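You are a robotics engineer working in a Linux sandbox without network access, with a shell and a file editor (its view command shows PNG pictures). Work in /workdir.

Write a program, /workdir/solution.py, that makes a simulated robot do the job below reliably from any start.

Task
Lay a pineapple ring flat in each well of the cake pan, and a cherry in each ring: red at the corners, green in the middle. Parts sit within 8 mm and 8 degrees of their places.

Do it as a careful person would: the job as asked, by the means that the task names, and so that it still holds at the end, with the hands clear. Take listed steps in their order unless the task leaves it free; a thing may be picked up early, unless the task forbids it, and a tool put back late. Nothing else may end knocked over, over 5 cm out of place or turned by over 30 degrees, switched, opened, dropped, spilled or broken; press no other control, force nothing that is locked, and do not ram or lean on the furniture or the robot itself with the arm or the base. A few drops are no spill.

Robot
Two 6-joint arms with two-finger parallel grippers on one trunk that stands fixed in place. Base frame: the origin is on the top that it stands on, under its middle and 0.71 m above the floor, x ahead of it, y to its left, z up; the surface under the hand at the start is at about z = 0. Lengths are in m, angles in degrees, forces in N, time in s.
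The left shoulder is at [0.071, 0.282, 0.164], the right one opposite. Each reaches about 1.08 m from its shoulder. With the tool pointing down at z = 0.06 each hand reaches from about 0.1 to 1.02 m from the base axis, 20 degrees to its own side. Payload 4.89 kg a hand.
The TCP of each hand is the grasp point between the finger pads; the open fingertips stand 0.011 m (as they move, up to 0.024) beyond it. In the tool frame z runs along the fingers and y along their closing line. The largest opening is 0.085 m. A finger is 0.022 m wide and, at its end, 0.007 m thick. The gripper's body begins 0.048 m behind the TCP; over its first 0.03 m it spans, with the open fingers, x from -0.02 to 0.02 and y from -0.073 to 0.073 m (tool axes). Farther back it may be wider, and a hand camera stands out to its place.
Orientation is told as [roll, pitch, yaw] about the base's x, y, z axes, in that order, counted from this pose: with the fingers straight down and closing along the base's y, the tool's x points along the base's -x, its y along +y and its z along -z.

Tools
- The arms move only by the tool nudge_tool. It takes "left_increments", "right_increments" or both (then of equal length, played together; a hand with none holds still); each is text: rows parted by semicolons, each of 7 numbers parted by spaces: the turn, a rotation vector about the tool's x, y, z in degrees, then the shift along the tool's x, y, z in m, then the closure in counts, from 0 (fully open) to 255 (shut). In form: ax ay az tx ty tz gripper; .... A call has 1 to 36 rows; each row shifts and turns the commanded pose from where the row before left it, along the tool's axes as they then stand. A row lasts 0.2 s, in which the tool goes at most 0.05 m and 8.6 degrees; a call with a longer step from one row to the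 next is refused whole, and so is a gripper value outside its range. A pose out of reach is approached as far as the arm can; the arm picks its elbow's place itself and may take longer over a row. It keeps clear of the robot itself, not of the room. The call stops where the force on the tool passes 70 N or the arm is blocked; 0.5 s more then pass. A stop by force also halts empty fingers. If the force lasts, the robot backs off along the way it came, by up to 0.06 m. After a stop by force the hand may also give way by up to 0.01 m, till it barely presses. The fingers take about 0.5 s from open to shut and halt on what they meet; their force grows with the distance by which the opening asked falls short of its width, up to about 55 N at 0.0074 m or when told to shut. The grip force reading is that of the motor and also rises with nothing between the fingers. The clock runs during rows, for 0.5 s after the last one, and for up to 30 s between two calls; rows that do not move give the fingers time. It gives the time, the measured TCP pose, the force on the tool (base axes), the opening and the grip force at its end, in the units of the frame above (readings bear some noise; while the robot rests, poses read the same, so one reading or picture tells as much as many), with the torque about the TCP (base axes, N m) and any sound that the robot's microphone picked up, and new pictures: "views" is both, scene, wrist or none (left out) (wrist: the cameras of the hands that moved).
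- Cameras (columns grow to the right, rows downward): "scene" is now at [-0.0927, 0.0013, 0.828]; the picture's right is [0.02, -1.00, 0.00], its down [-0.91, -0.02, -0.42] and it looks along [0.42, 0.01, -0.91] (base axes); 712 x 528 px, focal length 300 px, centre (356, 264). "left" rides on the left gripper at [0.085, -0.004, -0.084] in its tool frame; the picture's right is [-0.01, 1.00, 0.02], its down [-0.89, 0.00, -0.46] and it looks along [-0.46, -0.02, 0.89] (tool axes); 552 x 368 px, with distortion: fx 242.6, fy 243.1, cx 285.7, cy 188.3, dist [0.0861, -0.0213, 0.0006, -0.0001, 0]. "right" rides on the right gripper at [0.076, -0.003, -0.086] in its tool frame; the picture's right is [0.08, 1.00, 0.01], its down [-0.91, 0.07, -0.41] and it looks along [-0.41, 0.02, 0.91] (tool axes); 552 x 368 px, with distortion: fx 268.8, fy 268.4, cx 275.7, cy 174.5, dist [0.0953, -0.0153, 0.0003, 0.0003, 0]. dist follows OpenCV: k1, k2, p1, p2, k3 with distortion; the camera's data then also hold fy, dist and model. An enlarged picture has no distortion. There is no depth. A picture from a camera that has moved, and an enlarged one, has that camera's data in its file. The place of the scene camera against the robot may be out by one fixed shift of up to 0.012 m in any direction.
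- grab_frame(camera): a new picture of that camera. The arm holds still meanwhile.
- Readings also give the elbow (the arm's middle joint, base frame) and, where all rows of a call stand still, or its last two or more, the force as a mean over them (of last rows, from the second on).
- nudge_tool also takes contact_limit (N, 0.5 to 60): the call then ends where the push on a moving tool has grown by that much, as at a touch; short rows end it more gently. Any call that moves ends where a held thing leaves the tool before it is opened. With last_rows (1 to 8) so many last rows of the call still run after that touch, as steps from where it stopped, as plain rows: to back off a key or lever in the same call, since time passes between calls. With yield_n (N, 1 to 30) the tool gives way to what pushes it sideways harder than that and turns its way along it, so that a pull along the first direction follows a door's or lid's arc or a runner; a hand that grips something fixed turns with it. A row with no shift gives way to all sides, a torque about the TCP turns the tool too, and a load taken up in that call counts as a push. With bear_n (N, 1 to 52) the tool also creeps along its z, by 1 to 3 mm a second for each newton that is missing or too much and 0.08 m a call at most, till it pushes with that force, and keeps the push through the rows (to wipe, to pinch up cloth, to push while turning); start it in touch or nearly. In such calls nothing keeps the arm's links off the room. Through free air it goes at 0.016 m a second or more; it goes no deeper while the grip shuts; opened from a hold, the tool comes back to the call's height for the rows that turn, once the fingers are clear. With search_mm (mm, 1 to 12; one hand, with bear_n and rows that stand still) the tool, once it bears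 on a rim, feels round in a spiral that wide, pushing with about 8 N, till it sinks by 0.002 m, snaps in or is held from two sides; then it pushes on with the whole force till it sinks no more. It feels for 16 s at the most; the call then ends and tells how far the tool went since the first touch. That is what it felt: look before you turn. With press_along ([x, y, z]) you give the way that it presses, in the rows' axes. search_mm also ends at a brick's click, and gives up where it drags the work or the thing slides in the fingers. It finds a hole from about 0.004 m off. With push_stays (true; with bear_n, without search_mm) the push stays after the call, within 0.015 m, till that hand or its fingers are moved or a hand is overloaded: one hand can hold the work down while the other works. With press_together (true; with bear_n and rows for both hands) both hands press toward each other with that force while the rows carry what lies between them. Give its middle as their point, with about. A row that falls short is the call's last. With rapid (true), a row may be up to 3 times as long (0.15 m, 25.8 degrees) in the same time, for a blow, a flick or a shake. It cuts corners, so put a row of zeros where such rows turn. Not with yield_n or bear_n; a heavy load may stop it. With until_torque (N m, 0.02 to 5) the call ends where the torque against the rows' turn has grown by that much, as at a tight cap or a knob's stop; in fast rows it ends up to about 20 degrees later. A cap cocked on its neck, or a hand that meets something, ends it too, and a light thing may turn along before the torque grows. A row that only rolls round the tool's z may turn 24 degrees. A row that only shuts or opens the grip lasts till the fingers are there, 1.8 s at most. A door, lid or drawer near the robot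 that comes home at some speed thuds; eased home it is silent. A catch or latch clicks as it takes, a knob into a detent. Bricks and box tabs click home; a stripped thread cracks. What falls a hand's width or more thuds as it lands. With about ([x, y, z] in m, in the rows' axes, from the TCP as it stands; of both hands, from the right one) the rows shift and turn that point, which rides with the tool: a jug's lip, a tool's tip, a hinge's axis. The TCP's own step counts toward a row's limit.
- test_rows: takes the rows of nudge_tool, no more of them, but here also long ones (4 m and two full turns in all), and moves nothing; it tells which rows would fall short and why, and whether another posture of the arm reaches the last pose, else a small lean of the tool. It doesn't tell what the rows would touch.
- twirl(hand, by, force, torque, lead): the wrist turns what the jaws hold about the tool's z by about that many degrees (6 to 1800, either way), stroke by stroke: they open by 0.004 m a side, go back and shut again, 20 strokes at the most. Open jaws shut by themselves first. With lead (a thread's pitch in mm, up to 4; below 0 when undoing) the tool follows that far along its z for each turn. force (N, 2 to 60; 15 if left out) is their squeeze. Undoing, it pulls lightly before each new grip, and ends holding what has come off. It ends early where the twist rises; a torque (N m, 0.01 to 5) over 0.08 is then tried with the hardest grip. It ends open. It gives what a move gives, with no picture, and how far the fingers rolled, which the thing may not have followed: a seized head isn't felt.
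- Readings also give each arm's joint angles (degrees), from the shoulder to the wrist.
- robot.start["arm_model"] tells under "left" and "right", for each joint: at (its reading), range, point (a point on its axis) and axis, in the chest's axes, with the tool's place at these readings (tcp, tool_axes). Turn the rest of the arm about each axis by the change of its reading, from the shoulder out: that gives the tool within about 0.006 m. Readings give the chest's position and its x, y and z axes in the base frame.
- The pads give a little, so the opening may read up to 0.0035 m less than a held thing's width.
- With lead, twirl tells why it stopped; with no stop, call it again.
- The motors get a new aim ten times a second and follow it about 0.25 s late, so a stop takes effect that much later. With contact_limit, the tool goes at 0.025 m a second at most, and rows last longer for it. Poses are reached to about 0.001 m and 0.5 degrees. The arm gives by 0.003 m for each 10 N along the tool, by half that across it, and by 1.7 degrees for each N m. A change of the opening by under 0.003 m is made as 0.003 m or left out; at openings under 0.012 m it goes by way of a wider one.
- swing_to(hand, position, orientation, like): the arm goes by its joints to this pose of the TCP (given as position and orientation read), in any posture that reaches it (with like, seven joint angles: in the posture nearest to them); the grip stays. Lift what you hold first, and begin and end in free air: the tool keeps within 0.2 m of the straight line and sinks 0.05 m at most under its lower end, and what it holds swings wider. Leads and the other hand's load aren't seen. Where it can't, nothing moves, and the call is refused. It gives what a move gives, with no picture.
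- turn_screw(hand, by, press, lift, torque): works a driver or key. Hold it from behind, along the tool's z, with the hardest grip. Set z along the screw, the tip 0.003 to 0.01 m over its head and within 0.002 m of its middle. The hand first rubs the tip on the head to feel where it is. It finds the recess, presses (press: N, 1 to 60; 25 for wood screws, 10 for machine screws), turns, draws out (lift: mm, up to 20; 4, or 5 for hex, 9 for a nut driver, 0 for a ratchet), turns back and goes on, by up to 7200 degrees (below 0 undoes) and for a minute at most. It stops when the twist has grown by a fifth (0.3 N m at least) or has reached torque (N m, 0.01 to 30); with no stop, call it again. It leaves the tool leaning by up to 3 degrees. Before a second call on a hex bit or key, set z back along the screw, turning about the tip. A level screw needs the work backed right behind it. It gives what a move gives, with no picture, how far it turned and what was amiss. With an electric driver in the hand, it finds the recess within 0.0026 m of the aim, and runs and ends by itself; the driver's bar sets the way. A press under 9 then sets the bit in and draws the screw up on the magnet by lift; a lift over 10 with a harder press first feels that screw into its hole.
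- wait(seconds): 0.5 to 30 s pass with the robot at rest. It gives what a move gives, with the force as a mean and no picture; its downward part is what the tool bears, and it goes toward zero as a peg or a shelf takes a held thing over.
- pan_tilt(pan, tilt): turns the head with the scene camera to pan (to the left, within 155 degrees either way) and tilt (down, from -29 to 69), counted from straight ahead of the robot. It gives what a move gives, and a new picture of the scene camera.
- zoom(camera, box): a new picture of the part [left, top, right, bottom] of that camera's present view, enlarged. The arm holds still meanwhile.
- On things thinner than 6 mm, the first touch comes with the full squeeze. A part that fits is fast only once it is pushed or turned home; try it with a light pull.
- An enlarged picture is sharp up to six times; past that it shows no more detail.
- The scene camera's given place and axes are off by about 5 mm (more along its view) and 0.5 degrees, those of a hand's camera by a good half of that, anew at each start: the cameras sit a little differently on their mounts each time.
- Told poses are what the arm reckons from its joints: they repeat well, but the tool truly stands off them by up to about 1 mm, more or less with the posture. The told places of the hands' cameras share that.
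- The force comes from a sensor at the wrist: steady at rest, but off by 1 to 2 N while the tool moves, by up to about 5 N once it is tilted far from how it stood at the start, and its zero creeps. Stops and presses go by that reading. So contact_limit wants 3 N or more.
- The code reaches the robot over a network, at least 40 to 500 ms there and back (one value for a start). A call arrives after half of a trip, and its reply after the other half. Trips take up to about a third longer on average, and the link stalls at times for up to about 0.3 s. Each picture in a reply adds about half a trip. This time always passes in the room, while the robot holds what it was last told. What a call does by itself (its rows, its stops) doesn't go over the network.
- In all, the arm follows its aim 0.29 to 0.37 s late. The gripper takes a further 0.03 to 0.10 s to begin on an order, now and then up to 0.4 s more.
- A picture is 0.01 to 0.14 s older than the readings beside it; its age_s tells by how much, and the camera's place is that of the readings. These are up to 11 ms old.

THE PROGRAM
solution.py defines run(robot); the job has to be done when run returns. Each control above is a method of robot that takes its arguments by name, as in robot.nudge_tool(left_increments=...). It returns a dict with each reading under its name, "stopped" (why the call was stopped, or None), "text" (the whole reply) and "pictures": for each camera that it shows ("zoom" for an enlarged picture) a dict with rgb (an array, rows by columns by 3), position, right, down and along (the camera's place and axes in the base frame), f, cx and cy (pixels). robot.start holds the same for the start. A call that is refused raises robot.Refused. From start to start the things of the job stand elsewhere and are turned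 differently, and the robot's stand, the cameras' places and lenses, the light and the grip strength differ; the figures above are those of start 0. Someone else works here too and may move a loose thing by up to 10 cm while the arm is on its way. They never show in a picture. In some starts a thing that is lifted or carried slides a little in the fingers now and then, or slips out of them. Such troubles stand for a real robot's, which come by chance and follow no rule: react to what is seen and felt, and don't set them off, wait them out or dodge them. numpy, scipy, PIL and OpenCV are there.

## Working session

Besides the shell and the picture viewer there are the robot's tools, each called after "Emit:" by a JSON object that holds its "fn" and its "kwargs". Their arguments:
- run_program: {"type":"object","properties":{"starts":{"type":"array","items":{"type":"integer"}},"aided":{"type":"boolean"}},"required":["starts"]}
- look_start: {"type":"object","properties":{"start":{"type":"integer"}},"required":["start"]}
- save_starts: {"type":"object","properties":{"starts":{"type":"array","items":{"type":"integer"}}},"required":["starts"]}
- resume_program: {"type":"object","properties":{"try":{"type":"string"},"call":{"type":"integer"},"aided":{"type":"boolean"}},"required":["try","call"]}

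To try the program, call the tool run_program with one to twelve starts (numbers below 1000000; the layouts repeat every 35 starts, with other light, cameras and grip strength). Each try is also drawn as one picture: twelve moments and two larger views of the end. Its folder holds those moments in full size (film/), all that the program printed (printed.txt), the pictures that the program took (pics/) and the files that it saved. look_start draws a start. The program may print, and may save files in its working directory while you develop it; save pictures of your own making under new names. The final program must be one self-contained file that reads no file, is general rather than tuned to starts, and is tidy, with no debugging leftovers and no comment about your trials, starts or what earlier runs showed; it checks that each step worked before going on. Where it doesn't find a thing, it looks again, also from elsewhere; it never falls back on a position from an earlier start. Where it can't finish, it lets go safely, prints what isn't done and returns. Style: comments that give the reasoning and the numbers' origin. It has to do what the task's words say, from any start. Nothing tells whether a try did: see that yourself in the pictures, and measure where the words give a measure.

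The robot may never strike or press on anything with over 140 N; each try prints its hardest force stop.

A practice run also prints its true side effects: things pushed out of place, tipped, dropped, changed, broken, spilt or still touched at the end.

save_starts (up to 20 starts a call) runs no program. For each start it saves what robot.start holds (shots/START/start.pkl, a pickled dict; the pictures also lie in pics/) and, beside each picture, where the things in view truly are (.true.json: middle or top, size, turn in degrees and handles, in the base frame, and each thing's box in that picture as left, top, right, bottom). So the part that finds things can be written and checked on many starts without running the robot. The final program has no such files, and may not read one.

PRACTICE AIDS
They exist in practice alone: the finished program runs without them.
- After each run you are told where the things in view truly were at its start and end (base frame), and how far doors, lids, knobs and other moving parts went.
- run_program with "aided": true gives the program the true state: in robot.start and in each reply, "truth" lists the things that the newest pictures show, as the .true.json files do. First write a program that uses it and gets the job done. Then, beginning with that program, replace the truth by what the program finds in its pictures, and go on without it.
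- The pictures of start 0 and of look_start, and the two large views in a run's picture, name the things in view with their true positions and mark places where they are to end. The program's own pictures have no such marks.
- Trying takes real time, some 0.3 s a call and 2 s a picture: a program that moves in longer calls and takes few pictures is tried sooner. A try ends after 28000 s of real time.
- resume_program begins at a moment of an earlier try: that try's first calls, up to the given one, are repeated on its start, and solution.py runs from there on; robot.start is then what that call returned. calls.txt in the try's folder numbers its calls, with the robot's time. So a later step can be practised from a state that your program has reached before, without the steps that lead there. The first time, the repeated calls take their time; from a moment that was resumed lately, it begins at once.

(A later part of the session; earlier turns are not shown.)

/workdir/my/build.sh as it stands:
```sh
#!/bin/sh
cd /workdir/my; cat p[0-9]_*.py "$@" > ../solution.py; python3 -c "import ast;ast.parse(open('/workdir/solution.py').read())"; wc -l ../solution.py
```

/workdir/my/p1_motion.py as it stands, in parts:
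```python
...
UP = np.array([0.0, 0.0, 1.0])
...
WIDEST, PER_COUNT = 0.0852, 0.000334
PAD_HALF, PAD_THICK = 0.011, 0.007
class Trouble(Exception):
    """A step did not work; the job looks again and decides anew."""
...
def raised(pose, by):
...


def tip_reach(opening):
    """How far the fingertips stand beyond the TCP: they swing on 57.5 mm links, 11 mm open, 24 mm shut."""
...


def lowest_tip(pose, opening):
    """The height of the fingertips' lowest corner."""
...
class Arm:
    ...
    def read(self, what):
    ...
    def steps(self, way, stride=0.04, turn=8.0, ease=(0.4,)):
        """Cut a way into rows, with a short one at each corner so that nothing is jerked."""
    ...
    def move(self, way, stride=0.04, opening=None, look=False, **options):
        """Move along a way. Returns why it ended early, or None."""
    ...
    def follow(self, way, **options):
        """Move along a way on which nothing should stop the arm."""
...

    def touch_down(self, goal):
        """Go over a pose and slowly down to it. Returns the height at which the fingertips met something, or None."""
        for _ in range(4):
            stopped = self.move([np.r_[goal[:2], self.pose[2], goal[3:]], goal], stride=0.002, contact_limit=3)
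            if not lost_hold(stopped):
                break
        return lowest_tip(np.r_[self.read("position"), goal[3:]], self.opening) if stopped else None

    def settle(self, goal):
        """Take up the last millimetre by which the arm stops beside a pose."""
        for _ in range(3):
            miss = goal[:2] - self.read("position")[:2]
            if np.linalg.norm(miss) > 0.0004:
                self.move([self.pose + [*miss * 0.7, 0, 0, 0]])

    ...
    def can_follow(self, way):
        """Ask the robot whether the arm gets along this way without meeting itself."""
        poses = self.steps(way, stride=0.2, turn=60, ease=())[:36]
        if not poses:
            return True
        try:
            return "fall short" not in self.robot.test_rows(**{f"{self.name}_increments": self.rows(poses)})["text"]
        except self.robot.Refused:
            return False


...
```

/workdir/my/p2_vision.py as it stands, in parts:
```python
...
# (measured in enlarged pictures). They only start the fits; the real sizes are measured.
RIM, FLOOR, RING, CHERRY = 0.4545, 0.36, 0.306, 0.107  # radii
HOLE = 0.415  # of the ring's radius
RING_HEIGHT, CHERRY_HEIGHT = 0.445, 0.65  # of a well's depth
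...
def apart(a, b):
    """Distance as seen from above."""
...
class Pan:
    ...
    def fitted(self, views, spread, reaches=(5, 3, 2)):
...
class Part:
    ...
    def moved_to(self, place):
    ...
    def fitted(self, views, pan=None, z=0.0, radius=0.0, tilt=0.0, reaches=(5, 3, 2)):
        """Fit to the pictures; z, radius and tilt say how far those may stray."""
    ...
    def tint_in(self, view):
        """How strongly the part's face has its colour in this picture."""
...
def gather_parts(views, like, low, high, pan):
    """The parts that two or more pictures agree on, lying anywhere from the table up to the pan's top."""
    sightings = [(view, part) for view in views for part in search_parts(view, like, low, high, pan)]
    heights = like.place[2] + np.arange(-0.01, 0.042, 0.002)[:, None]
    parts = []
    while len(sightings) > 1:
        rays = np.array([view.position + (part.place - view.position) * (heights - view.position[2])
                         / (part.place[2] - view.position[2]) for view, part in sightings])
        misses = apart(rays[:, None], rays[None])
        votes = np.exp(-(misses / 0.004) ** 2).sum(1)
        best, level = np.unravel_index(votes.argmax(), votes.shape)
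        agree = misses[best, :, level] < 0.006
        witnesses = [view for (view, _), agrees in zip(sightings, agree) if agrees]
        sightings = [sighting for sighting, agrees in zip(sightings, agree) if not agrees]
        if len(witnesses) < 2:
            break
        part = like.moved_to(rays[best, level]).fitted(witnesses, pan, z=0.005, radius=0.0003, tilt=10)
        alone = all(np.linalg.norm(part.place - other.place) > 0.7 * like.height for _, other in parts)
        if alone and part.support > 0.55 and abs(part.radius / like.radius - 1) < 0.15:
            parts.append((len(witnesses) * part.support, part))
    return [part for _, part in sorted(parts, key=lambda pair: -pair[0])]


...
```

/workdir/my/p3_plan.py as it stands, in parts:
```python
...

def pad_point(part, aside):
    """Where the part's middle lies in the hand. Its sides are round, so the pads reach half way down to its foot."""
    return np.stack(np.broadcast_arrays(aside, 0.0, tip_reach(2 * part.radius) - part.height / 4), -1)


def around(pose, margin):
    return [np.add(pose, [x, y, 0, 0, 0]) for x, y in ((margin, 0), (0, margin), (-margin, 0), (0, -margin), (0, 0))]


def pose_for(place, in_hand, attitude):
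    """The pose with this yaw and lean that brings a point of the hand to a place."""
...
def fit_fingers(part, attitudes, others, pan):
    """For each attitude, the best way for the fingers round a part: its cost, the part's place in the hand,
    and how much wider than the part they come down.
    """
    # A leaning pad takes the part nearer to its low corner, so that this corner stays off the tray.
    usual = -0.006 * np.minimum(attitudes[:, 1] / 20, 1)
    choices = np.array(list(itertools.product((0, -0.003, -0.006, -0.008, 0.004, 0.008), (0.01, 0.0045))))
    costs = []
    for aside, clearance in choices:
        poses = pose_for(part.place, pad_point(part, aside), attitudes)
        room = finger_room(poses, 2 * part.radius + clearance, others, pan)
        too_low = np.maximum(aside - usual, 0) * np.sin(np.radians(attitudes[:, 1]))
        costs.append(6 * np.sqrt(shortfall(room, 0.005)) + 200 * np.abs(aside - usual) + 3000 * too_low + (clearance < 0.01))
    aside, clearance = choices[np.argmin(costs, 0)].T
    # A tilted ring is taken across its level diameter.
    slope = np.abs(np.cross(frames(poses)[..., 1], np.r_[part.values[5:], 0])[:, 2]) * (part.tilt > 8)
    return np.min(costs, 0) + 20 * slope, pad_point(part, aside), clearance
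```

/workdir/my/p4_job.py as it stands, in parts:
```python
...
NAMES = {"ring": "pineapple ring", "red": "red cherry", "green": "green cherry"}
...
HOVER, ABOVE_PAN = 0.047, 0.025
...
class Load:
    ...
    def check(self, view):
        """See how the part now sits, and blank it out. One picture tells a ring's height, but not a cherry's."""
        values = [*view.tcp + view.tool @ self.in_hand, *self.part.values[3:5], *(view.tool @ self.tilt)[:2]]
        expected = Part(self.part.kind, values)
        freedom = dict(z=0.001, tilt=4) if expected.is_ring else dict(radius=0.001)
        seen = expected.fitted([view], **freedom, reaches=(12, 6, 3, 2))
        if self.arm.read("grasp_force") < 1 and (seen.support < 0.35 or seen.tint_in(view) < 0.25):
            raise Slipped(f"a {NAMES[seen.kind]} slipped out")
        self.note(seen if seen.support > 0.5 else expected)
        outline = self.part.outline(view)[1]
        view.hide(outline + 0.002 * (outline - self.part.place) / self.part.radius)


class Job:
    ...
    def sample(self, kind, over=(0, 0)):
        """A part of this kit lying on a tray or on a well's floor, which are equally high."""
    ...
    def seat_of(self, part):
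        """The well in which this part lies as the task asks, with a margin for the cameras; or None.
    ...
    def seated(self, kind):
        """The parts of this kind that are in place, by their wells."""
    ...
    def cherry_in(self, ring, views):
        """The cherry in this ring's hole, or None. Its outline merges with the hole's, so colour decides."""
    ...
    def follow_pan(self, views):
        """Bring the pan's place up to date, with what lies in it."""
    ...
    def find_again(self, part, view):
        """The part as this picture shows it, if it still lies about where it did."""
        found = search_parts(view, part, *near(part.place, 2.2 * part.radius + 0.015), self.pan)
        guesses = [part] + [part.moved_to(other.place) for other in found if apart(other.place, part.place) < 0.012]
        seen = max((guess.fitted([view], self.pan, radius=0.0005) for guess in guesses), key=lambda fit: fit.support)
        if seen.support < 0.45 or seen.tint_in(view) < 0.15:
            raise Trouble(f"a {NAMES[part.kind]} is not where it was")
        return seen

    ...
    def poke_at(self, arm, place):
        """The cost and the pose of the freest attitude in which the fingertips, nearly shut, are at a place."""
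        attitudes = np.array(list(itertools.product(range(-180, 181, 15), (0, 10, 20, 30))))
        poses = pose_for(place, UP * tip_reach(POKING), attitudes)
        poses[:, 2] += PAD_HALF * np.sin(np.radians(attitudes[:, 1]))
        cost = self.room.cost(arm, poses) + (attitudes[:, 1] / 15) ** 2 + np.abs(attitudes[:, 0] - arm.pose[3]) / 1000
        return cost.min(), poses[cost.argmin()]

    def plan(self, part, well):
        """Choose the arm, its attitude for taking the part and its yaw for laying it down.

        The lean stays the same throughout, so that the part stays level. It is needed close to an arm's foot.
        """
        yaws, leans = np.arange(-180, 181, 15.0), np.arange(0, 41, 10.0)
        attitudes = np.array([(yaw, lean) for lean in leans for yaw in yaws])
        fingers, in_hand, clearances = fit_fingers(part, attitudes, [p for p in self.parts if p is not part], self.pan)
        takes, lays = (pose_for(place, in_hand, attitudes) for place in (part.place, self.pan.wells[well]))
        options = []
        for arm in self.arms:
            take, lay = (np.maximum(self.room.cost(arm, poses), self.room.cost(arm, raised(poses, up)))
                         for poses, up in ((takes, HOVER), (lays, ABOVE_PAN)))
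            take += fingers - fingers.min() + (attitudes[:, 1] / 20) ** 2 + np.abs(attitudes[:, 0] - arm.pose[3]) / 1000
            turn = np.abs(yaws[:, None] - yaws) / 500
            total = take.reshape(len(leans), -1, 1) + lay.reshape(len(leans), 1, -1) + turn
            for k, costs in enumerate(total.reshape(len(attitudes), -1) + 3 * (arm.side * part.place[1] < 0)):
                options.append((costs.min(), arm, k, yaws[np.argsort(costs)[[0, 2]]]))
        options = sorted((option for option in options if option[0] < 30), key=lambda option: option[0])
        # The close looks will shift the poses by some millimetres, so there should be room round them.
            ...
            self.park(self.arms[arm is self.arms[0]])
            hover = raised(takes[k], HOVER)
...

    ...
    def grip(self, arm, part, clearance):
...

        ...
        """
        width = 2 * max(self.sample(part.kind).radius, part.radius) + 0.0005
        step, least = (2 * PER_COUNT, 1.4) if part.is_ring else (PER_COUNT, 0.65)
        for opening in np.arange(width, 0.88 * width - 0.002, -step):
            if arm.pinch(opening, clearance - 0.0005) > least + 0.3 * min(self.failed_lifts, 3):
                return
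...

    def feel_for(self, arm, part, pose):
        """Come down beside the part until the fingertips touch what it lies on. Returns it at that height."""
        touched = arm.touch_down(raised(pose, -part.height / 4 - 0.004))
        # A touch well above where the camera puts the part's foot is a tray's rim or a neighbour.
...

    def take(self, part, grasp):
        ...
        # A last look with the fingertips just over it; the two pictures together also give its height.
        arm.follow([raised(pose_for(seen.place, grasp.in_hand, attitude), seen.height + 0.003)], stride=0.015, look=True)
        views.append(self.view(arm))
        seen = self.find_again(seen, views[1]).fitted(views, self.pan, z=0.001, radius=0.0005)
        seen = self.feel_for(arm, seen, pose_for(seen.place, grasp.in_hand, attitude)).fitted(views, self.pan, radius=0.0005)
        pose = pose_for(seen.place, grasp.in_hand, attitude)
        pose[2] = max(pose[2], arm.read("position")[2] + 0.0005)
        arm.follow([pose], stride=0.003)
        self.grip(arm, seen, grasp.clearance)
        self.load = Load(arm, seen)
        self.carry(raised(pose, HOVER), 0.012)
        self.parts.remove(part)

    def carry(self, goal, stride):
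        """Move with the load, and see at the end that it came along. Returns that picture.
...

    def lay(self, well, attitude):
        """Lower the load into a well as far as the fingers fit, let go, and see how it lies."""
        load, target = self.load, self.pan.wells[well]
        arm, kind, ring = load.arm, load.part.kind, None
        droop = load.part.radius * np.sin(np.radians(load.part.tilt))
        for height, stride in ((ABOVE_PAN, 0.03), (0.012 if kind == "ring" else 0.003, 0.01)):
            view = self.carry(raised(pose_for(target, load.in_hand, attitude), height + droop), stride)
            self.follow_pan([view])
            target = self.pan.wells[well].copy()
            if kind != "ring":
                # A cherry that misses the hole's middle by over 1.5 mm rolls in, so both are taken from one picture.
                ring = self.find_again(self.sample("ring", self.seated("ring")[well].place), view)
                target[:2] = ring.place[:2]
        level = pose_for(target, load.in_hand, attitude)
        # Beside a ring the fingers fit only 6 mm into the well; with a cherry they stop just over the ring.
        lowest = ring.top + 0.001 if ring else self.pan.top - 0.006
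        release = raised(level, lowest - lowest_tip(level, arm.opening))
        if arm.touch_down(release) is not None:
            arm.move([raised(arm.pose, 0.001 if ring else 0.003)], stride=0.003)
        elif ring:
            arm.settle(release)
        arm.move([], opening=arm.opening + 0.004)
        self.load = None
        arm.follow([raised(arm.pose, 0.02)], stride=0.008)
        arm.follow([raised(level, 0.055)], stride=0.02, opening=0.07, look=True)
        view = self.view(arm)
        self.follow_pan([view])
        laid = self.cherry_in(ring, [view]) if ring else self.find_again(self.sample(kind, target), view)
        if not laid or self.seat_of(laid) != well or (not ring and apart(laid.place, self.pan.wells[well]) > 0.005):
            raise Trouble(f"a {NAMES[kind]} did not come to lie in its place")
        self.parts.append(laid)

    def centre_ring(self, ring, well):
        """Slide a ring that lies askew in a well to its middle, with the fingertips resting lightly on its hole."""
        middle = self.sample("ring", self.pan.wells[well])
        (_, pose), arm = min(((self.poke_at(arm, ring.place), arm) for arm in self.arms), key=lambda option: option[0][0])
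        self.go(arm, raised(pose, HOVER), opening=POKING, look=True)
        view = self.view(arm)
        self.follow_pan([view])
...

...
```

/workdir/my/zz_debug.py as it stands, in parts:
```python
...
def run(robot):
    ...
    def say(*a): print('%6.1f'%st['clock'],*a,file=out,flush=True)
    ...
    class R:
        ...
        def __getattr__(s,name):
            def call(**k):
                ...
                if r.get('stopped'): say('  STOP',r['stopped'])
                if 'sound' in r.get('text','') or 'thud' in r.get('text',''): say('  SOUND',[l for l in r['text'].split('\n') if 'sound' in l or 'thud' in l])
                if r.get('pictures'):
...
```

```bash
cd /workdir/my; cat > ex.py <<'E'
import glob,collections,sys,numpy as np
G=collections.defaultdict(list); D=[]
for f in glob.glob(f'/workdir/runs/{sys.argv[1]}_*/exp.txt'):
    for l in open(f):
        w=l.split()
        if w[0]=='trouble' or 'None' in w: continue
        F=list(map(float,w[17:])); r=(float(w[8]),float(w[10]),int(w[12]),int(w[13]),F[0],F[1],F[-1],float(w[6]))
        G[w[3],w[15]].append(r)
        if F[-1]>.5: D.append(r)
for k in sorted(G):
    a=np.array(G[k]); held=a[:,6]>.5
    print(k,len(a),'held',held.sum(),'w %.1f'%np.median(a[:,0]),'drop %.1f'%np.median(a[:,1]),'F %.1f %.1f %.1f'%tuple(np.median(a[:,4:7],0)),'tilts(before,after,lean)',[(int(r[2]),int(r[3]),int(r[7])) for r in a if r[2]>3 or r[3]>2])
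D=np.array(D)
for lo in range(-1,7):
    m=(D[:,1]>=lo)&(D[:,1]<lo+1); print('drop',lo,m.sum(),(D[m,3]>2).sum())
E
python3 ex.py 021; grep "t 0.[67]" ../runs/021_start150/exp.txt | head -12;  grep "t 0.[67]" ../runs/021_start13/exp.txt | head -12
```

```text
('0.50', '0.65') 29 held 26 w -0.5 drop 4.0 F 1.4 1.4 1.5 tilts(before,after,lean) [(0, 67, 20), (0, 105, 30), (0, 88, 10)]
('0.50', '1.3') 34 held 34 w -1.2 drop 3.6 F 2.2 2.0 2.1 tilts(before,after,lean) [(0, 33, 0), (0, 32, 10), (0, 35, 10)]
('0.58', '0.65') 30 held 29 w -1.8 drop 2.1 F 1.7 1.8 1.6 tilts(before,after,lean) [(0, 87, 10), (0, 106, 20), (0, 32, 10)]
('0.58', '1.3') 19 held 19 w -2.2 drop 2.2 F 2.1 2.3 2.2 tilts(before,after,lean) [(0, 34, 20)]
('0.64', '0.65') 38 held 34 w -2.5 drop 0.9 F 1.5 1.6 1.5 tilts(before,after,lean) [(0, 32, 20), (0, 34, 10)]
('0.64', '1.3') 28 held 27 w -2.4 drop 1.4 F 2.0 2.2 2.0 tilts(before,after,lean) []
('0.70', '0.65') 34 held 30 w -2.8 drop 0.4 F 1.6 1.5 1.6 tilts(before,after,lean) [(0, 34, 20)]
('0.70', '1.3') 27 held 26 w -3.2 drop 0.6 F 2.0 2.0 2.0 tilts(before,after,lean) []
drop -1 8 0
drop 0 54 0
drop 1 47 1
drop 2 40 3
drop 3 42 2
drop 4 22 4
drop 5 8 2
drop 6 4 1
3 2 t 0.64 0.66 lean 0.0 w -2.8 drop 0.3 tilt 0 0 least 0.65 F 1.9 1.9 1.7 1.9 2.0
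4 3 t 0.58 0.61 lean 0.0 w -2.5 drop 1.0 tilt 0 0 least 0.65 F 1.8 2.2 2.1 1.8 1.9
5 4 t 0.50 0.54 lean 0.0 w -1.2 drop 2.1 tilt 0 0 least 0.65 F 0.9 1.3 0.8 0.9 0.9
6 5 t 0.58 0.60 lean 0.0 w -2.2 drop 1.5 tilt 0 0 least 0.65 F 1.7 1.5 1.4 1.5 1.6
7 6 t 0.58 0.59 lean 0.0 w -1.8 drop 2.1 tilt 0 0 least 0.65 F 2.2 1.5 1.5 2.2 1.7
8 7 t 0.70 0.69 lean 0.0 w -2.8 drop 0.4 tilt 0 0 least 0.65 F 1.6 1.8 1.5 1.7 1.1
9 8 t 0.70 0.71 lean 0.0 w -3.5 drop 0.0 tilt 0 0 least 1.3 F 2.1 2.1 1.8 2.0 3.0
10 9 t 0.64 0.64 lean 0.0 w -2.2 drop 1.2 tilt 0 0 least 1.3 F 1.4 1.1 0.9 1.4 1.6
11 10 t 0.58 0.57 lean 0.0 w -2.2 drop 2.2 tilt 0 0 least 0.65 F 1.9 1.7 1.7 1.4 1.5
13 0 t 0.50 0.52 lean 0.0 w -0.5 drop 3.0 tilt 0 0 least 0.65 F 1.4 0.9 1.0 1.1 1.2
15 2 t 0.58 0.59 lean 0.0 w -1.8 drop 1.8 tilt 0 0 least 0.65 F 1.3 2.0 1.5 0.9 2.0
16 3 t 0.70 0.73 lean 0.0 w -2.8 drop -0.1 tilt 0 0 least 0.65 F 0.8 0.9 0.7 0.8 0.9
1 0 t 0.70 0.69 lean 0.0 w -2.5 drop 0.7 tilt 0 0 least 1.3 F 2.4 2.5 2.2 2.3 2.4
2 1 t 0.70 0.69 lean 0.0 w -2.2 drop 0.1 tilt 0 0 least 1.3 F 1.8 1.2 1.4 1.6 1.6
3 2 t 0.70 0.71 lean 0.0 w -2.8 drop 0.5 tilt 0 0 least 0.65 F 2.4 2.5 2.5 2.6 2.0
4 3 t 0.64 0.63 lean 0.0 w -1.2 drop 1.4 tilt 0 0 least 0.65 F 0.9 0.8 1.0 0.8 0.3
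6 5 t 0.64 0.64 lean 0.0 w -2.2 drop 0.9 tilt 0 0 least 1.3 F 2.8 2.2 2.1 3.0 2.3
7 6 t 0.58 0.59 lean 0.0 w -0.8 drop 1.2 tilt 0 0 least 0.65 F 0.8 1.0 0.9 0.4 0.4
8 7 t 0.64 0.63 lean 0.0 w -1.5 drop 1.0 tilt 0 0 least 1.3 F 1.6 1.3 1.6 1.7 1.4
9 8 t 0.58 0.55 lean 0.0 w -1.2 drop 3.5 tilt 0 0 least 0.65 F 2.1 2.3 1.6 1.8 1.7
11 10 t 0.64 0.64 lean 0.0 w -2.2 drop 0.9 tilt 0 0 least 0.65 F 2.3 2.0 2.7 1.9 2.6
13 0 t 0.58 0.60 lean 10.0 w -2.2 drop 2.6 tilt 0 0 least 0.65 F 3.0 2.6 2.9 2.8 2.6
14 1 t 0.50 0.55 lean 10.0 w -1.5 drop 3.1 tilt 0 0 least 0.65 F 2.5 3.0 2.6 2.7 2.6
16 3 t 0.64 0.67 lean 10.0 w -2.8 drop 2.2 tilt 0 0 least 0.65 F 3.2 3.0 2.0 2.9 2.8
```

```bash
cd /workdir/my
awk '$4>0.6{print $18}' ../runs/021_start70/exp.txt | sort -n | tr '\n' ' '; echo
python3 - <<'E'
def sub(p,*pairs):
    s=open(p).read()
    for a,b in pairs:
        assert s.count(a)==1,(p,a)
        s=s.replace(a,b)
    open(p,'w').write(s)
open('ed.py','w').write('''def sub(p,*pairs):
    p='/workdir/my/'+p; s=open(p).read()
    for a,b in pairs:
        assert s.count(a)==1,(p,s.count(a),a)
        s=s.replace(a,b)
    open(p,'w').write(s)
def block(p,start,end,new):
    p='/workdir/my/'+p; s=open(p).read(); assert s.count(start)==1,(p,start); i=s.index(start); j=s.index(end,i+1) if end else len(s)
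    open(p,'w').write(s[:i]+new+s[j:])
''')
from ed import *
sub('p1_motion.py',
('''    def touch_down(self, goal):''','''    def touch_down(self, goal, stride=0.002):'''),
('''goal], stride=0.002, contact_limit=3)''','''goal], stride, contact_limit=3)'''),
('''        poses = self.steps(way, stride=0.2, turn=60, ease=())[:36]
        if not poses:
''','''        for stride in (0.05, 0.08, 0.12, 0.2, 0.4):
            if len(poses := self.steps(way, stride, 300 * stride, ease=())) <= 36:
                break
        if not poses:
'''))
sub('p2_vision.py',
('''RIM, FLOOR, RING, CHERRY = 0.4545, 0.36, 0.306, 0.107''','''RIM, RING, CHERRY = 0.4545, 0.306, 0.107'''),
('''        part = like.moved_to(rays[best, level]).fitted(witnesses, pan, z=0.005, radius=0.0003, tilt=10)
''','''        flat, tilted = (like.moved_to(rays[best, level]).fitted(witnesses, pan, z=0.005, radius=0.0003, tilt=tilt)
                        for tilt in (0, 10))
        part = tilted if tilted.support > flat.support + 0.1 else flat
'''))
block('p3_plan.py','def pad_point','def around','''def pad_point(part, aside, lean):
    """Where the part's middle lies in the hand, when it is taken this far aside from the pads' middle.

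    A ring's side is round, so the pads reach half way from its middle to its foot. A cherry topples if it
    falls more than 2 mm, and the fingers do not fit into a ring: it is taken just a ring's height over its foot.
    """
    aside, lean = np.broadcast_arrays(aside, np.radians(lean))
    edge = np.stack([aside, 0 * aside, 0 * aside + tip_reach(2 * part.radius)], -1)
    if part.is_ring:
        return edge - UP * part.height / 4
    hanging = (RING_HEIGHT / CHERRY_HEIGHT - 0.5) * part.height + (PAD_HALF + aside) * np.sin(lean)
    return edge + hanging[..., None] * np.stack([-np.sin(lean), 0 * lean, np.cos(lean)], -1)


''')
sub('p3_plan.py',
('''    # A leaning pad takes the part nearer to its low corner, so that this corner stays off the tray.
    usual = -0.006 * np.minimum(attitudes[:, 1] / 20, 1)
''','''    # A leaning pad takes the part nearer to its low corner, so that this corner stays off what lies below.
    lean = attitudes[:, 1]
    usual = np.interp(lean, (0, 10, 20), (0, -0.003, -0.006) if part.is_ring else (0, -0.006, -0.008))
'''),
('''pad_point(part, aside), attitudes)''','''pad_point(part, aside, lean), attitudes)'''),
('''np.sin(np.radians(attitudes[:, 1]))''','''np.sin(np.radians(lean))'''),
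('''pad_point(part, aside), clearance''','''pad_point(part, aside, lean), clearance'''))
sub('p4_job.py',
('''        freedom = dict(z=0.001, tilt=4) if expected.is_ring else dict(radius=0.001)
        seen = expected.fitted([view], **freedom, reaches=(12, 6, 3, 2))
''','''        # Edges behind it can be stronger than its own, so the search only widens if it is not where it was.
        for reaches in ((3, 2), (12, 6, 3, 2)):
            seen = expected.fitted([view], z=0.001 * expected.is_ring, tilt=4, reaches=reaches)
            if seen.support > 0.65:
                break
'''),
('''        if seen.support < 0.45 or seen.tint_in(view) < 0.15:
''','''        # Glare can whiten a wet ring, so a clear outline is enough for one.
        if seen.support < 0.45 or (seen.tint_in(view) < 0.15 and not (seen.is_ring and seen.support > 0.8)):
'''),
('''np.arange(0, 41, 10.0)''','''np.arange(0, 51, 10.0)'''),
('''        width = 2 * max(self.sample(part.kind).radius, part.radius) + 0.0005
        step, least = (2 * PER_COUNT, 1.4) if part.is_ring else (PER_COUNT, 0.65)
        for opening in np.arange(width, 0.88 * width - 0.002, -step):
''','''        width = 2 * max(self.sample(part.kind).radius, part.radius)
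        first, last, step, least = (0.0005, -0.009, 2, 1.4) if part.is_ring else (-0.0005, -0.0065, 1, 1.05)
        for opening in width + np.arange(first, last, -step * PER_COUNT):
'''),
('''arm.touch_down(raised(pose, -part.height / 4 - 0.004))''','''arm.touch_down(raised(pose, part.foot - 0.005 - lowest_tip(pose, arm.opening)))'''),
('''        arm.follow([raised(pose_for(seen.place, grasp.in_hand, attitude), seen.height + 0.003)], stride=0.015, look=True)
''','''        pose = pose_for(seen.place, grasp.in_hand, attitude)
        arm.follow([raised(pose, seen.top + 0.007 - lowest_tip(pose, arm.opening))], stride=0.015, look=True)
'''),
('''        arm.follow([pose], stride=0.003)
        self.grip''','''        arm.follow([pose], stride=0.003)
        if not part.is_ring:
            arm.settle(pose)
        self.grip'''))
sub('p1_motion.py',
('''            miss = goal[:2] - self.read("position")[:2]
            if np.linalg.norm(miss) > 0.0004:
                self.move([self.pose + [*miss * 0.7, 0, 0, 0]])''','''            miss = goal[:3] - self.read("position")
            if np.linalg.norm(miss) > 0.0005:
                self.move([self.pose + [*miss * 0.7, 0, 0]])'''))
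block('p4_job.py','    def lay(self','    def centre_ring','''    def lay(self, well, attitude):
        """Lower the load into a well as far as the fingers fit, let go, and see how it lies."""
        load, target = self.load, self.pan.wells[well]
        arm, kind, ring, views = load.arm, load.part.kind, None, []
        droop = load.part.radius * np.sin(np.radians(load.part.tilt))
        for height, stride in ((ABOVE_PAN, 0.03), (0.012, 0.01)):
            views.append(self.carry(raised(pose_for(target, load.in_hand, attitude), height + droop), stride))
            self.follow_pan(views[-1:])
            target = self.pan.wells[well].copy()
            if kind != "ring":
                # A cherry has only 1.5 mm of play in the hole, so the ring is measured by the same camera.
                ring = self.sample("ring", self.seated("ring")[well].place).fitted(views, self.pan, radius=0.0003)
                if ring.support < 0.45:
                    raise Trouble("a pineapple ring is not where it was")
                target[:2] = ring.place[:2]
        level = pose_for(target, load.in_hand, attitude)
        if ring:
            release = pose_for(self.sample(kind, target).place, load.in_hand, attitude)
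            if arm.touch_down(raised(release, 0.006)) is None:
                arm.settle(raised(release, 0.006))
                arm.touch_down(raised(arm.pose, release[2] - arm.read("position")[2]), stride=0.0008)
        else:
            # Beside a ring the fingers fit only 6 mm into the well.
            release = raised(level, self.pan.top - 0.006 - lowest_tip(level, arm.opening))
            if arm.touch_down(release) is not None:
                arm.move([raised(arm.pose, 0.003)], stride=0.003)
        arm.move([], opening=arm.opening + (0.007 if ring else 0.004))
        self.load = None
        arm.move([raised(arm.pose, 0.02)], stride=0.008)
        arm.follow([raised(level, 0.055)], stride=0.02, opening=0.07, look=True)
        view = self.view(arm)
        self.follow_pan([view])
        laid = self.cherry_in(ring, [view]) if ring else self.find_again(self.sample(kind, target), view)
        if not laid or self.seat_of(laid) != well or (not ring and apart(laid.place, self.pan.wells[well]) > 0.005):
            raise Trouble(f"a {NAMES[kind]} did not come to lie in its place")
        self.parts.append(laid)

''')
sub('zz_debug.py',("""                if 'sound' in r""","""                if 'out of reach' in r.get('text',''): say('  SHORT',[l[:200] for l in r['text'].split('\\n') if 'out of reach' in l])
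                if 'sound' in r"""))
E
./build.sh zz_debug.py
```

```text
0.7 0.9 1.1 1.1 1.2 1.2 1.2 1.5 1.5 1.5 1.5 1.5 1.6 1.6 1.7 1.7 1.8 2.2 2.2 2.2 2.4 
1377 ../solution.py
```

Emit:
{"fn": "run_program", "kwargs": {"starts": [144,146,153,157,158,160,161,162,163,164], "aided": true}}

```text
start 144: the program ran to its end; ended at 772 s after 313 calls; force stops 0; side effects: none; picture: runs/022_start144/film.png
truly, at the start (base frame, m): grey cake pan middle [0.281, 0.029, 0.012], turned -93.0 degrees; pineapple ring middle [0.199, 0.371, 0.006], turned 86.0 degrees; pineapple ring middle [0.192, 0.285, 0.006], turned 133.0 degrees; pineapple ring middle [0.283, 0.364, 0.006], turned 180.0 degrees; pineapple ring middle [0.276, 0.278, 0.006], turned -133.0 degrees; pineapple ring middle [0.367, 0.358, 0.006], turned -86.0 degrees; pineapple ring middle [0.36, 0.272, 0.006], turned -39.0 degrees; red cherry middle [0.281, -0.329, 0.009], turned -60.0 degrees; green cherry middle [0.221, -0.3, 0.009], turned -66.0 degrees; red cherry middle [0.358, -0.279, 0.009], turned -53.0 degrees; red cherry middle [0.245, -0.346, 0.009], turned -29.0 degrees; green cherry middle [0.263, -0.295, 0.009], turned 63.0 degrees; red cherry middle [0.343, -0.358, 0.009], turned 5.0 degrees; cake leaflet middle [0.542, -0.083, 0.12], turned -92.0 degrees; small steel tray middle [0.294, -0.317, 0.0], turned -81.0 degrees; large steel tray middle [0.279, 0.321, 0.0], turned -94.0 degrees
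truly, at the end (base frame, m): grey cake pan middle [0.281, 0.03, 0.012], turned -93.0 degrees; pineapple ring middle [0.243, 0.118, 0.006], turned 85.0 degrees; pineapple ring middle [0.326, 0.027, 0.006], turned 134.0 degrees; pineapple ring middle [0.328, 0.113, 0.006], turned 180.0 degrees; pineapple ring middle [0.233, -0.05, 0.006], turned -135.0 degrees; pineapple ring middle [0.239, 0.032, 0.006], turned -87.0 degrees; pineapple ring middle [0.32, -0.059, 0.006], turned -41.0 degrees; red cherry middle [0.329, 0.114, 0.009], turned -61.0 degrees; green cherry middle [0.239, 0.032, 0.009], turned -66.0 degrees; red cherry middle [0.243, 0.118, 0.009], turned -54.0 degrees; red cherry middle [0.232, -0.05, 0.009], turned -28.0 degrees; green cherry middle [0.325, 0.028, 0.009], turned 62.0 degrees; red cherry middle [0.321, -0.058, 0.009], turned 5.0 degrees
Done: each well holds its ring and its cherry.

start 146: the program ran to its end; ended at 783 s after 299 calls; force stops 0; side effects: none; picture: runs/022_start146/film.png
truly, at the start (base frame, m): grey cake pan middle [0.311, -0.036, 0.011], turned 137.0 degrees; pineapple ring middle [0.246, 0.328, 0.006], turned 96.0 degrees; pineapple ring middle [0.255, 0.237, 0.006], turned 143.0 degrees; pineapple ring middle [0.339, 0.337, 0.006], turned -170.0 degrees; pineapple ring middle [0.348, 0.246, 0.006], turned -123.0 degrees; pineapple ring middle [0.432, 0.346, 0.006], turned -76.0 degrees; pineapple ring middle [0.44, 0.255, 0.006], turned -29.0 degrees; green cherry middle [0.3, -0.341, 0.009], turned -122.0 degrees; red cherry middle [0.289, -0.379, 0.009], turned 166.0 degrees; red cherry middle [0.227, -0.37, 0.009], turned 10.0 degrees; red cherry middle [0.265, -0.32,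 0.009], turned -72.0 degrees; lid middle [0.556, -0.371, 0.108], turned -44.0 degrees; tea tin middle [0.556, -0.371, 0.056], turned -44.0 degrees; lid middle [0.379, -0.506, 0.088], turned 59.0 degrees; spice jar middle [0.379, -0.506, 0.045], turned 59.0 degrees; cake leaflet middle [0.611, -0.025, 0.125], turned -93.0 degrees
truly, at the end (base frame, m): grey cake pan middle [0.311, -0.036, 0.011], turned 137.0 degrees; pineapple ring middle [0.277, -0.073, 0.006], turned 95.0 degrees; pineapple ring middle [0.348, -0.139, 0.006], turned 142.0 degrees; pineapple ring middle [0.204, -0.004, 0.006], turned -171.0 degrees; pineapple ring middle [0.418, -0.067, 0.006], turned -123.0 degrees; pineapple ring middle [0.272, 0.068, 0.006], turned -76.0 degrees; pineapple ring middle [0.344, 0.001, 0.006], turned -30.0 degrees; red cherry middle [0.417, -0.067, 0.009], turned 22.0 degrees; green cherry middle [0.344, 0.001, 0.009], turned -124.0 degrees; red cherry middle [0.205, -0.003, 0.009], turned 171.0 degrees; red cherry middle [0.348, -0.139, 0.009], turned 9.0 degrees; green cherry middle [0.277, -0.072, 0.009], turned -61.0 degrees; red cherry middle [0.27, 0.068, 0.009], turned -72.0 degrees
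Done: each well holds its ring and its cherry.

start 153: the program ran to its end; ended at 756 s after 328 calls; force stops 0; side effects: none; picture: runs/022_start153/film.png
truly, at the start (base frame, m): grey cake pan middle [0.313, -0.146, 0.011], turned -101.0 degrees; pineapple ring middle [0.303, 0.282, 0.006], turned 83.0 degrees; pineapple ring middle [0.293, 0.197, 0.006], turned 130.0 degrees; pineapple ring middle [0.389, 0.272, 0.006], turned 177.0 degrees; pineapple ring middle [0.379, 0.187, 0.006], turned -136.0 degrees; pineapple ring middle [0.475, 0.262, 0.006], turned -89.0 degrees; pineapple ring middle [0.465, 0.177, 0.006], turned -42.0 degrees; green cherry middle [0.305, -0.392, 0.009], turned -53.0 degrees; red cherry middle [0.279, -0.418, 0.009], turned 157.0 degrees; red cherry middle [0.329, -0.414, 0.009], turned 114.0 degrees; green cherry middle [0.244, -0.373, 0.009], turned 42.0 degrees; red cherry middle [0.232, -0.412, 0.009], turned 54.0 degrees; cake leaflet middle [0.593, -0.151, 0.123], turned -93.0 degrees; lid middle [0.666, 0.169, 0.085], turned -19.0 degrees; spice jar middle [0.666, 0.169, 0.043], turned -19.0 degrees; large steel tray middle [0.384, 0.229, -0.001], turned -97.0 degrees
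truly, at the end (base frame, m): grey cake pan middle [0.313, -0.146, 0.011], turned -101.0 degrees; pineapple ring middle [0.355, -0.153, 0.006], turned 84.0 degrees; pineapple ring middle [0.37, -0.065, 0.006], turned 131.0 degrees; pineapple ring middle [0.27, -0.139, 0.006], turned 178.0 degrees; pineapple ring middle [0.253, -0.225, 0.006], turned -135.0 degrees; pineapple ring middle [0.287, -0.05, 0.006], turned -58.0 degrees; pineapple ring middle [0.34, -0.241, 0.006], turned -42.0 degrees; red cherry middle [0.371, -0.066, 0.009], turned 71.0 degrees; green cherry middle [0.356, -0.153, 0.009], turned -51.0 degrees; red cherry middle [0.34, -0.242, 0.009], turned 158.0 degrees; red cherry middle [0.287, -0.05, 0.009], turned 98.0 degrees; green cherry middle [0.271, -0.138, 0.009], turned 43.0 degrees; red cherry middle [0.254, -0.224, 0.009], turned 54.0 degrees
truly, parts that move: microwave start button slides from 0 (shut) to 2 (open) mm: -0 at the start, -0 to -0 on the way, -0 at the end; microwave stop button slides from 0 (shut) to 2 (open) mm: -0 at the start, -0 to -0 on the way, -0 at the end
Looking again: a pineapple ring is missing
Done: each well holds its ring and its cherry.

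start 157: the program ran to its end; ended at 771 s after 314 calls; force stops 0; side effects: none; picture: runs/022_start157/film.png
truly, at the start (base frame, m): grey cake pan middle [0.326, -0.076, 0.011], turned -178.0 degrees; pineapple ring middle [0.157, 0.289, 0.005], turned 98.0 degrees; pineapple ring middle [0.17, 0.191, 0.005], turned 145.0 degrees; pineapple ring middle [0.259, 0.303, 0.005], turned -168.0 degrees; pineapple ring middle [0.273, 0.204, 0.005], turned -121.0 degrees; pineapple ring middle [0.362, 0.316, 0.005], turned -74.0 degrees; pineapple ring middle [0.375, 0.218, 0.005], turned -27.0 degrees; red cherry middle [0.243, -0.304, 0.009], turned -153.0 degrees; green cherry middle [0.289, -0.367, 0.009], turned 152.0 degrees; red cherry middle [0.346, -0.346, 0.009], turned 49.0 degrees; red cherry middle [0.393, -0.333, 0.009], turned -156.0 degrees; green cherry middle [0.371, -0.258, 0.009], turned -172.0 degrees; red cherry middle [0.306, -0.301, 0.009], turned 74.0 degrees; cake leaflet middle [0.641, -0.078, 0.135], turned -85.0 degrees; small steel tray middle [0.324, -0.309, -0.002], turned -70.0 degrees
truly, at the end (base frame, m): grey cake pan middle [0.327, -0.076, 0.011], turned -178.0 degrees; pineapple ring middle [0.428, -0.022, 0.005], turned 82.0 degrees; pineapple ring middle [0.432, -0.125, 0.005], turned 144.0 degrees; pineapple ring middle [0.222, -0.028, 0.005], turned -168.0 degrees; pineapple ring middle [0.225, -0.131, 0.005], turned -122.0 degrees; pineapple ring middle [0.326, -0.026, 0.005], turned -75.0 degrees; pineapple ring middle [0.329, -0.128, 0.005], turned -27.0 degrees; red cherry middle [0.222, -0.028, 0.009], turned -153.0 degrees; green cherry middle [0.33, -0.127, 0.009], turned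 152.0 degrees; red cherry middle [0.432, -0.124, 0.009], turned 47.0 degrees; red cherry middle [0.226, -0.13, 0.009], turned -157.0 degrees; green cherry middle [0.326, -0.026, 0.009], turned -171.0 degrees; red cherry middle [0.429, -0.021, 0.009], turned 74.0 degrees
Done: each well holds its ring and its cherry.

start 158: the program ran to its end; ended at 1065 s after 474 calls; force stops 0; side effects: none; picture: runs/022_start158/film.png
truly, at the start (base frame, m): grey cake pan middle [0.289, -0.02, 0.012], turned 164.0 degrees; pineapple ring middle [0.289, 0.333, 0.006], turned 83.0 degrees; pineapple ring middle [0.278, 0.24, 0.006], turned 130.0 degrees; pineapple ring middle [0.379, 0.323, 0.006], turned 177.0 degrees; pineapple ring middle [0.369, 0.23, 0.006], turned -136.0 degrees; pineapple ring middle [0.469, 0.312, 0.006], turned -89.0 degrees; pineapple ring middle [0.459, 0.219, 0.006], turned -42.0 degrees; red cherry middle [0.296, -0.389, 0.009], turned 27.0 degrees; red cherry middle [0.28, -0.331, 0.009], turned 170.0 degrees; large steel tray middle [0.374, 0.276, -0.001], turned -97.0 degrees; cake leaflet middle [0.621, -0.082, 0.138], turned -97.0 degrees
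truly, at the end (base frame, m): grey cake pan middle [0.288, -0.02, 0.012], turned 164.0 degrees; pineapple ring middle [0.4, 0.002, 0.006], turned 84.0 degrees; pineapple ring middle [0.372, -0.098, 0.006], turned 131.0 degrees; pineapple ring middle [0.205, 0.056, 0.006], turned 177.0 degrees; pineapple ring middle [0.178, -0.043, 0.006], turned -135.0 degrees; pineapple ring middle [0.303, 0.028, 0.006], turned -89.0 degrees; pineapple ring middle [0.274, -0.069, 0.006], turned -42.0 degrees; red cherry middle [0.372, -0.098, 0.009], turned 125.0 degrees; green cherry middle [0.304, 0.029, 0.009], turned -81.0 degrees; red cherry middle [0.177, -0.041, 0.009], turned 27.0 degrees; red cherry middle [0.204, 0.056, 0.009], turned 170.0 degrees; green cherry middle [0.272, -0.069, 0.009], turned 39.0 degrees; red cherry middle [0.4, 0.002, 0.009], turned -63.0 degrees
Looking again: a red cherry is not where it was
Looking again: the fingers found no red cherry
Looking again: a pineapple ring is not where it was
Done: each well holds its ring and its cherry.

start 160: the program ran to its end; ended at 717 s after 307 calls; force stops 0; side effects: none; picture: runs/022_start160/film.png
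truly, at the start (base frame, m): grey cake pan middle [0.266, 0.008, 0.009], turned -91.0 degrees; pineapple ring middle [0.27, 0.419, 0.003], turned 76.0 degrees; pineapple ring middle [0.243, 0.314, 0.003], turned 123.0 degrees; pineapple ring middle [0.36, 0.396, 0.003], turned 170.0 degrees; pineapple ring middle [0.334, 0.291, 0.003], turned -143.0 degrees; pineapple ring middle [0.451, 0.373, 0.003], turned -96.0 degrees; pineapple ring middle [0.424, 0.268, 0.003], turned -49.0 degrees; red cherry middle [0.223, -0.319, 0.006], turned -17.0 degrees; green cherry middle [0.301, -0.346, 0.006], turned 133.0 degrees; red cherry middle [0.286, -0.385, 0.006], turned 91.0 degrees; red cherry middle [0.344, -0.312, 0.006], turned 88.0 degrees; green cherry middle [0.338, -0.264, 0.006], turned 175.0 degrees; red cherry middle [0.275, -0.319, 0.006], turned -134.0 degrees; tumbler middle [0.591, -0.351, 0.04], turned -86.0 degrees; lid middle [0.427, -0.458, 0.106], turned 30.0 degrees; tea tin middle [0.427, -0.458, 0.052], turned 30.0 degrees
truly, at the end (base frame, m): grey cake pan middle [0.266, 0.008, 0.009], turned -91.0 degrees; pineapple ring middle [0.319, 0.112, 0.003], turned 75.0 degrees; pineapple ring middle [0.214, 0.01, 0.003], turned 122.0 degrees; pineapple ring middle [0.218, 0.112, 0.003], turned 169.0 degrees; pineapple ring middle [0.316, -0.095, 0.003], turned -143.0 degrees; pineapple ring middle [0.316, 0.007, 0.003], turned -97.0 degrees; pineapple ring middle [0.213, -0.093, 0.003], turned -33.0 degrees; red cherry middle [0.317, -0.097, 0.006], turned -17.0 degrees; green cherry middle [0.318, 0.007, 0.006], turned 133.0 degrees; red cherry middle [0.215, -0.094, 0.006], turned 90.0 degrees; red cherry middle [0.217, 0.111, 0.006],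 turned 61.0 degrees; green cherry middle [0.215, 0.009, 0.006], turned 176.0 degrees; red cherry middle [0.318, 0.112, 0.006], turned -133.0 degrees
Done: each well holds its ring and its cherry.

start 161: the program ran to its end; ended at 1294 s after 523 calls; force stops 1, the hardest at 70 N; side effects: none; picture: runs/022_start161/film.png
truly, at the start (base frame, m): grey cake pan middle [0.349, -0.016, 0.013], turned -99.0 degrees; pineapple ring middle [0.352, 0.401, 0.006], turned 81.0 degrees; pineapple ring middle [0.335, 0.296, 0.006], turned 128.0 degrees; pineapple ring middle [0.449, 0.385, 0.006], turned 175.0 degrees; pineapple ring middle [0.432, 0.279, 0.006], turned -138.0 degrees; pineapple ring middle [0.546, 0.369, 0.006], turned -91.0 degrees; pineapple ring middle [0.529, 0.263, 0.006], turned -44.0 degrees; red cherry middle [0.177, -0.244, 0.01], turned 78.0 degrees; green cherry middle [0.227, -0.262, 0.01], turned -48.0 degrees; red cherry middle [0.156, -0.31, 0.01], turned -14.0 degrees; red cherry middle [0.262, -0.344, 0.01], turned -95.0 degrees; green cherry middle [0.267, -0.27, 0.01], turned -67.0 degrees; red cherry middle [0.193, -0.304, 0.01], turned 32.0 degrees; cake leaflet middle [0.6, -0.181, 0.133], turned -99.0 degrees; lid middle [0.657, 0.171, 0.095], turned 88.0 degrees; spice jar middle [0.657, 0.171, 0.048], turned 88.0 degrees
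truly, at the end (base frame, m): grey cake pan middle [0.349, -0.016, 0.013], turned -99.0 degrees; pineapple ring middle [0.312, 0.099, 0.007], turned 81.0 degrees; pineapple ring middle [0.297, -0.009, 0.007], turned 128.0 degrees; pineapple ring middle [0.419, 0.082, 0.007], turned 174.0 degrees; pineapple ring middle [0.387, -0.131, 0.007], turned -138.0 degrees; pineapple ring middle [0.402, -0.025, 0.007], turned -92.0 degrees; pineapple ring middle [0.282, -0.114, 0.007], turned -30.0 degrees; red cherry middle [0.419, 0.081, 0.01], turned 77.0 degrees; green cherry middle [0.403, -0.026, 0.01], turned -46.0 degrees; red cherry middle [0.387, -0.129, 0.01], turned 17.0 degrees; red cherry middle [0.282, -0.114, 0.01], turned -111.0 degrees; green cherry middle [0.297, -0.009, 0.01], turned -67.0 degrees; red cherry middle [0.312, 0.098, 0.01], turned 2.0 degrees
Looking again: a red cherry is not where it was
Looking again: the fingers found no red cherry
Looking again: the fingers found no red cherry
Looking again: the fingers found no red cherry
Looking again: the fingers found no red cherry
Done: each well holds its ring and its cherry.

start 162: the program ran to its end; ended at 893 s after 374 calls; force stops 0; side effects: none; picture: runs/022_start162/film.png
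truly, at the start (base frame, m): grey cake pan middle [0.359, 0.033, 0.017], turned 83.0 degrees; pineapple ring middle [0.238, 0.461, 0.011], turned 98.0 degrees; pineapple ring middle [0.253, 0.359, 0.011], turned 145.0 degrees; pineapple ring middle [0.343, 0.476, 0.011], turned -168.0 degrees; pineapple ring middle [0.358, 0.375, 0.011], turned -121.0 degrees; pineapple ring middle [0.449, 0.492, 0.011], turned -74.0 degrees; pineapple ring middle [0.464, 0.391, 0.011], turned -27.0 degrees; red cherry middle [0.453, -0.27, 0.014], turned -66.0 degrees; green cherry middle [0.399, -0.257, 0.014], turned 71.0 degrees; red cherry middle [0.328, -0.355, 0.014], turned 48.0 degrees; red cherry middle [0.445, -0.335, 0.014], turned 81.0 degrees; green cherry middle [0.33, -0.276, 0.014], turned -50.0 degrees; red cherry middle [0.411, -0.31, 0.014], turned 178.0 degrees; lid middle [0.641, -0.333, 0.114], turned 94.0 degrees; cake leaflet middle [0.659, 0.125, 0.134], turned -80.0 degrees; tea tin middle [0.641, -0.333, 0.06], turned 94.0 degrees
truly, at the end (base frame, m): grey cake pan middle [0.359, 0.034, 0.017], turned 83.0 degrees; pineapple ring middle [0.303, 0.04, 0.011], turned 98.0 degrees; pineapple ring middle [0.399, -0.083, 0.011], turned 147.0 degrees; pineapple ring middle [0.428, 0.136, 0.011], turned -168.0 degrees; pineapple ring middle [0.291, -0.069, 0.011], turned -120.0 degrees; pineapple ring middle [0.319, 0.149, 0.011], turned -58.0 degrees; pineapple ring middle [0.411, 0.026, 0.011], turned -26.0 degrees; red cherry middle [0.32, 0.149, 0.014], turned -73.0 degrees; green cherry middle [0.306, 0.039, 0.014], turned 69.0 degrees; red cherry middle [0.4, -0.083, 0.014], turned 48.0 degrees; red cherry middle [0.292, -0.069, 0.014], turned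 80.0 degrees; green cherry middle [0.414, 0.026, 0.014], turned -53.0 degrees; red cherry middle [0.428, 0.136, 0.014], turned 176.0 degrees
Looking again: a red cherry is not where it was
Done: each well holds its ring and its cherry.

start 163: the program ran to its end; ended at 1031 s after 401 calls; force stops 0; side effects: none; picture: runs/022_start163/film.png
truly, at the start (base frame, m): grey cake pan middle [0.334, -0.085, 0.013], turned -92.0 degrees; pineapple ring middle [0.199, 0.278, 0.007], turned 108.0 degrees; pineapple ring middle [0.228, 0.191, 0.007], turned 155.0 degrees; pineapple ring middle [0.284, 0.306, 0.007], turned -158.0 degrees; pineapple ring middle [0.313, 0.22, 0.007], turned -111.0 degrees; pineapple ring middle [0.37, 0.335, 0.007], turned -64.0 degrees; pineapple ring middle [0.399, 0.248, 0.007], turned -17.0 degrees; red cherry middle [0.427, -0.373, 0.01], turned 47.0 degrees; green cherry middle [0.281, -0.387, 0.01], turned 124.0 degrees; red cherry middle [0.29, -0.438, 0.01], turned 90.0 degrees; red cherry middle [0.392, -0.422, 0.01], turned -179.0 degrees; green cherry middle [0.346, -0.356, 0.01], turned 63.0 degrees; red cherry middle [0.335, -0.439, 0.01], turned -84.0 degrees; lid middle [0.635, -0.466, 0.093], turned 149.0 degrees; spice jar middle [0.635, -0.466, 0.047], turned 149.0 degrees; cake leaflet middle [0.643, -0.111, 0.125], turned -88.0 degrees
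truly, at the end (base frame, m): grey cake pan middle [0.334, -0.085, 0.013], turned -92.0 degrees; pineapple ring middle [0.282, -0.083, 0.007], turned 108.0 degrees; pineapple ring middle [0.381, -0.191, 0.007], turned 156.0 degrees; pineapple ring middle [0.39, 0.015, 0.007], turned -157.0 degrees; pineapple ring middle [0.278, -0.187, 0.007], turned -110.0 degrees; pineapple ring middle [0.288, 0.019, 0.007], turned -66.0 degrees; pineapple ring middle [0.386, -0.087, 0.007], turned -16.0 degrees; red cherry middle [0.287, 0.02, 0.01], turned 91.0 degrees; green cherry middle [0.281, -0.082, 0.01], turned 124.0 degrees; red cherry middle [0.382, -0.191, 0.01], turned 90.0 degrees; red cherry middle [0.391, 0.015, 0.01], turned -179.0 degrees; green cherry middle [0.386, -0.087, 0.01], turned 64.0 degrees; red cherry middle [0.278, -0.186, 0.01], turned -81.0 degrees
Looking again: a red cherry is not where it was
Looking again: the fingers found no green cherry
Done: each well holds its ring and its cherry.

start 164: the program ran to its end; ended at 805 s after 334 calls; force stops 0; side effects: none; picture: runs/022_start164/film.png
truly, at the start (base frame, m): grey cake pan middle [0.264, -0.013, 0.007], turned -93.0 degrees; pineapple ring middle [0.226, 0.356, 0.002], turned 90.0 degrees; pineapple ring middle [0.227, 0.26, 0.002], turned 137.0 degrees; pineapple ring middle [0.324, 0.357, 0.002], turned -176.0 degrees; pineapple ring middle [0.325, 0.26, 0.002], turned -129.0 degrees; pineapple ring middle [0.422, 0.357, 0.002], turned -82.0 degrees; pineapple ring middle [0.422, 0.261, 0.002], turned -35.0 degrees; red cherry middle [0.239, -0.293, 0.004], turned -21.0 degrees; green cherry middle [0.288, -0.305, 0.004], turned -21.0 degrees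; red cherry middle [0.244, -0.335, 0.004], turned -68.0 degrees; red cherry middle [0.309, -0.359, 0.004], turned 170.0 degrees; green cherry middle [0.355, -0.314, 0.004], turned -98.0 degrees; red cherry middle [0.361, -0.35, 0.004], turned -138.0 degrees; cake leaflet middle [0.594, 0.018, 0.127], turned -91.0 degrees; small steel tray middle [0.299, -0.327, -0.005], turned -101.0 degrees; large steel tray middle [0.324, 0.308, -0.004], turned -90.0 degrees
truly, at the end (base frame, m): grey cake pan middle [0.265, -0.014, 0.007], turned -93.0 degrees; pineapple ring middle [0.314, -0.016, 0.001], turned 90.0 degrees; pineapple ring middle [0.209, -0.109, 0.002], turned 137.0 degrees; pineapple ring middle [0.22, 0.088, 0.002], turned -177.0 degrees; pineapple ring middle [0.31, -0.116, 0.001], turned -128.0 degrees; pineapple ring middle [0.321, 0.08, 0.001], turned -82.0 degrees; pineapple ring middle [0.216, -0.013, 0.001], turned -34.0 degrees; red cherry middle [0.222, 0.088, 0.004], turned -24.0 degrees; green cherry middle [0.215, -0.013, 0.004], turned -23.0 degrees; red cherry middle [0.32, 0.08, 0.004], turned -67.0 degrees; red cherry middle [0.31, -0.117, 0.004], turned 169.0 degrees; green cherry middle [0.315, -0.016, 0.004], turned -99.0 degrees; red cherry middle [0.209, -0.109, 0.004], turned -138.0 degrees
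Done: each well holds its ring and its cherry.
```

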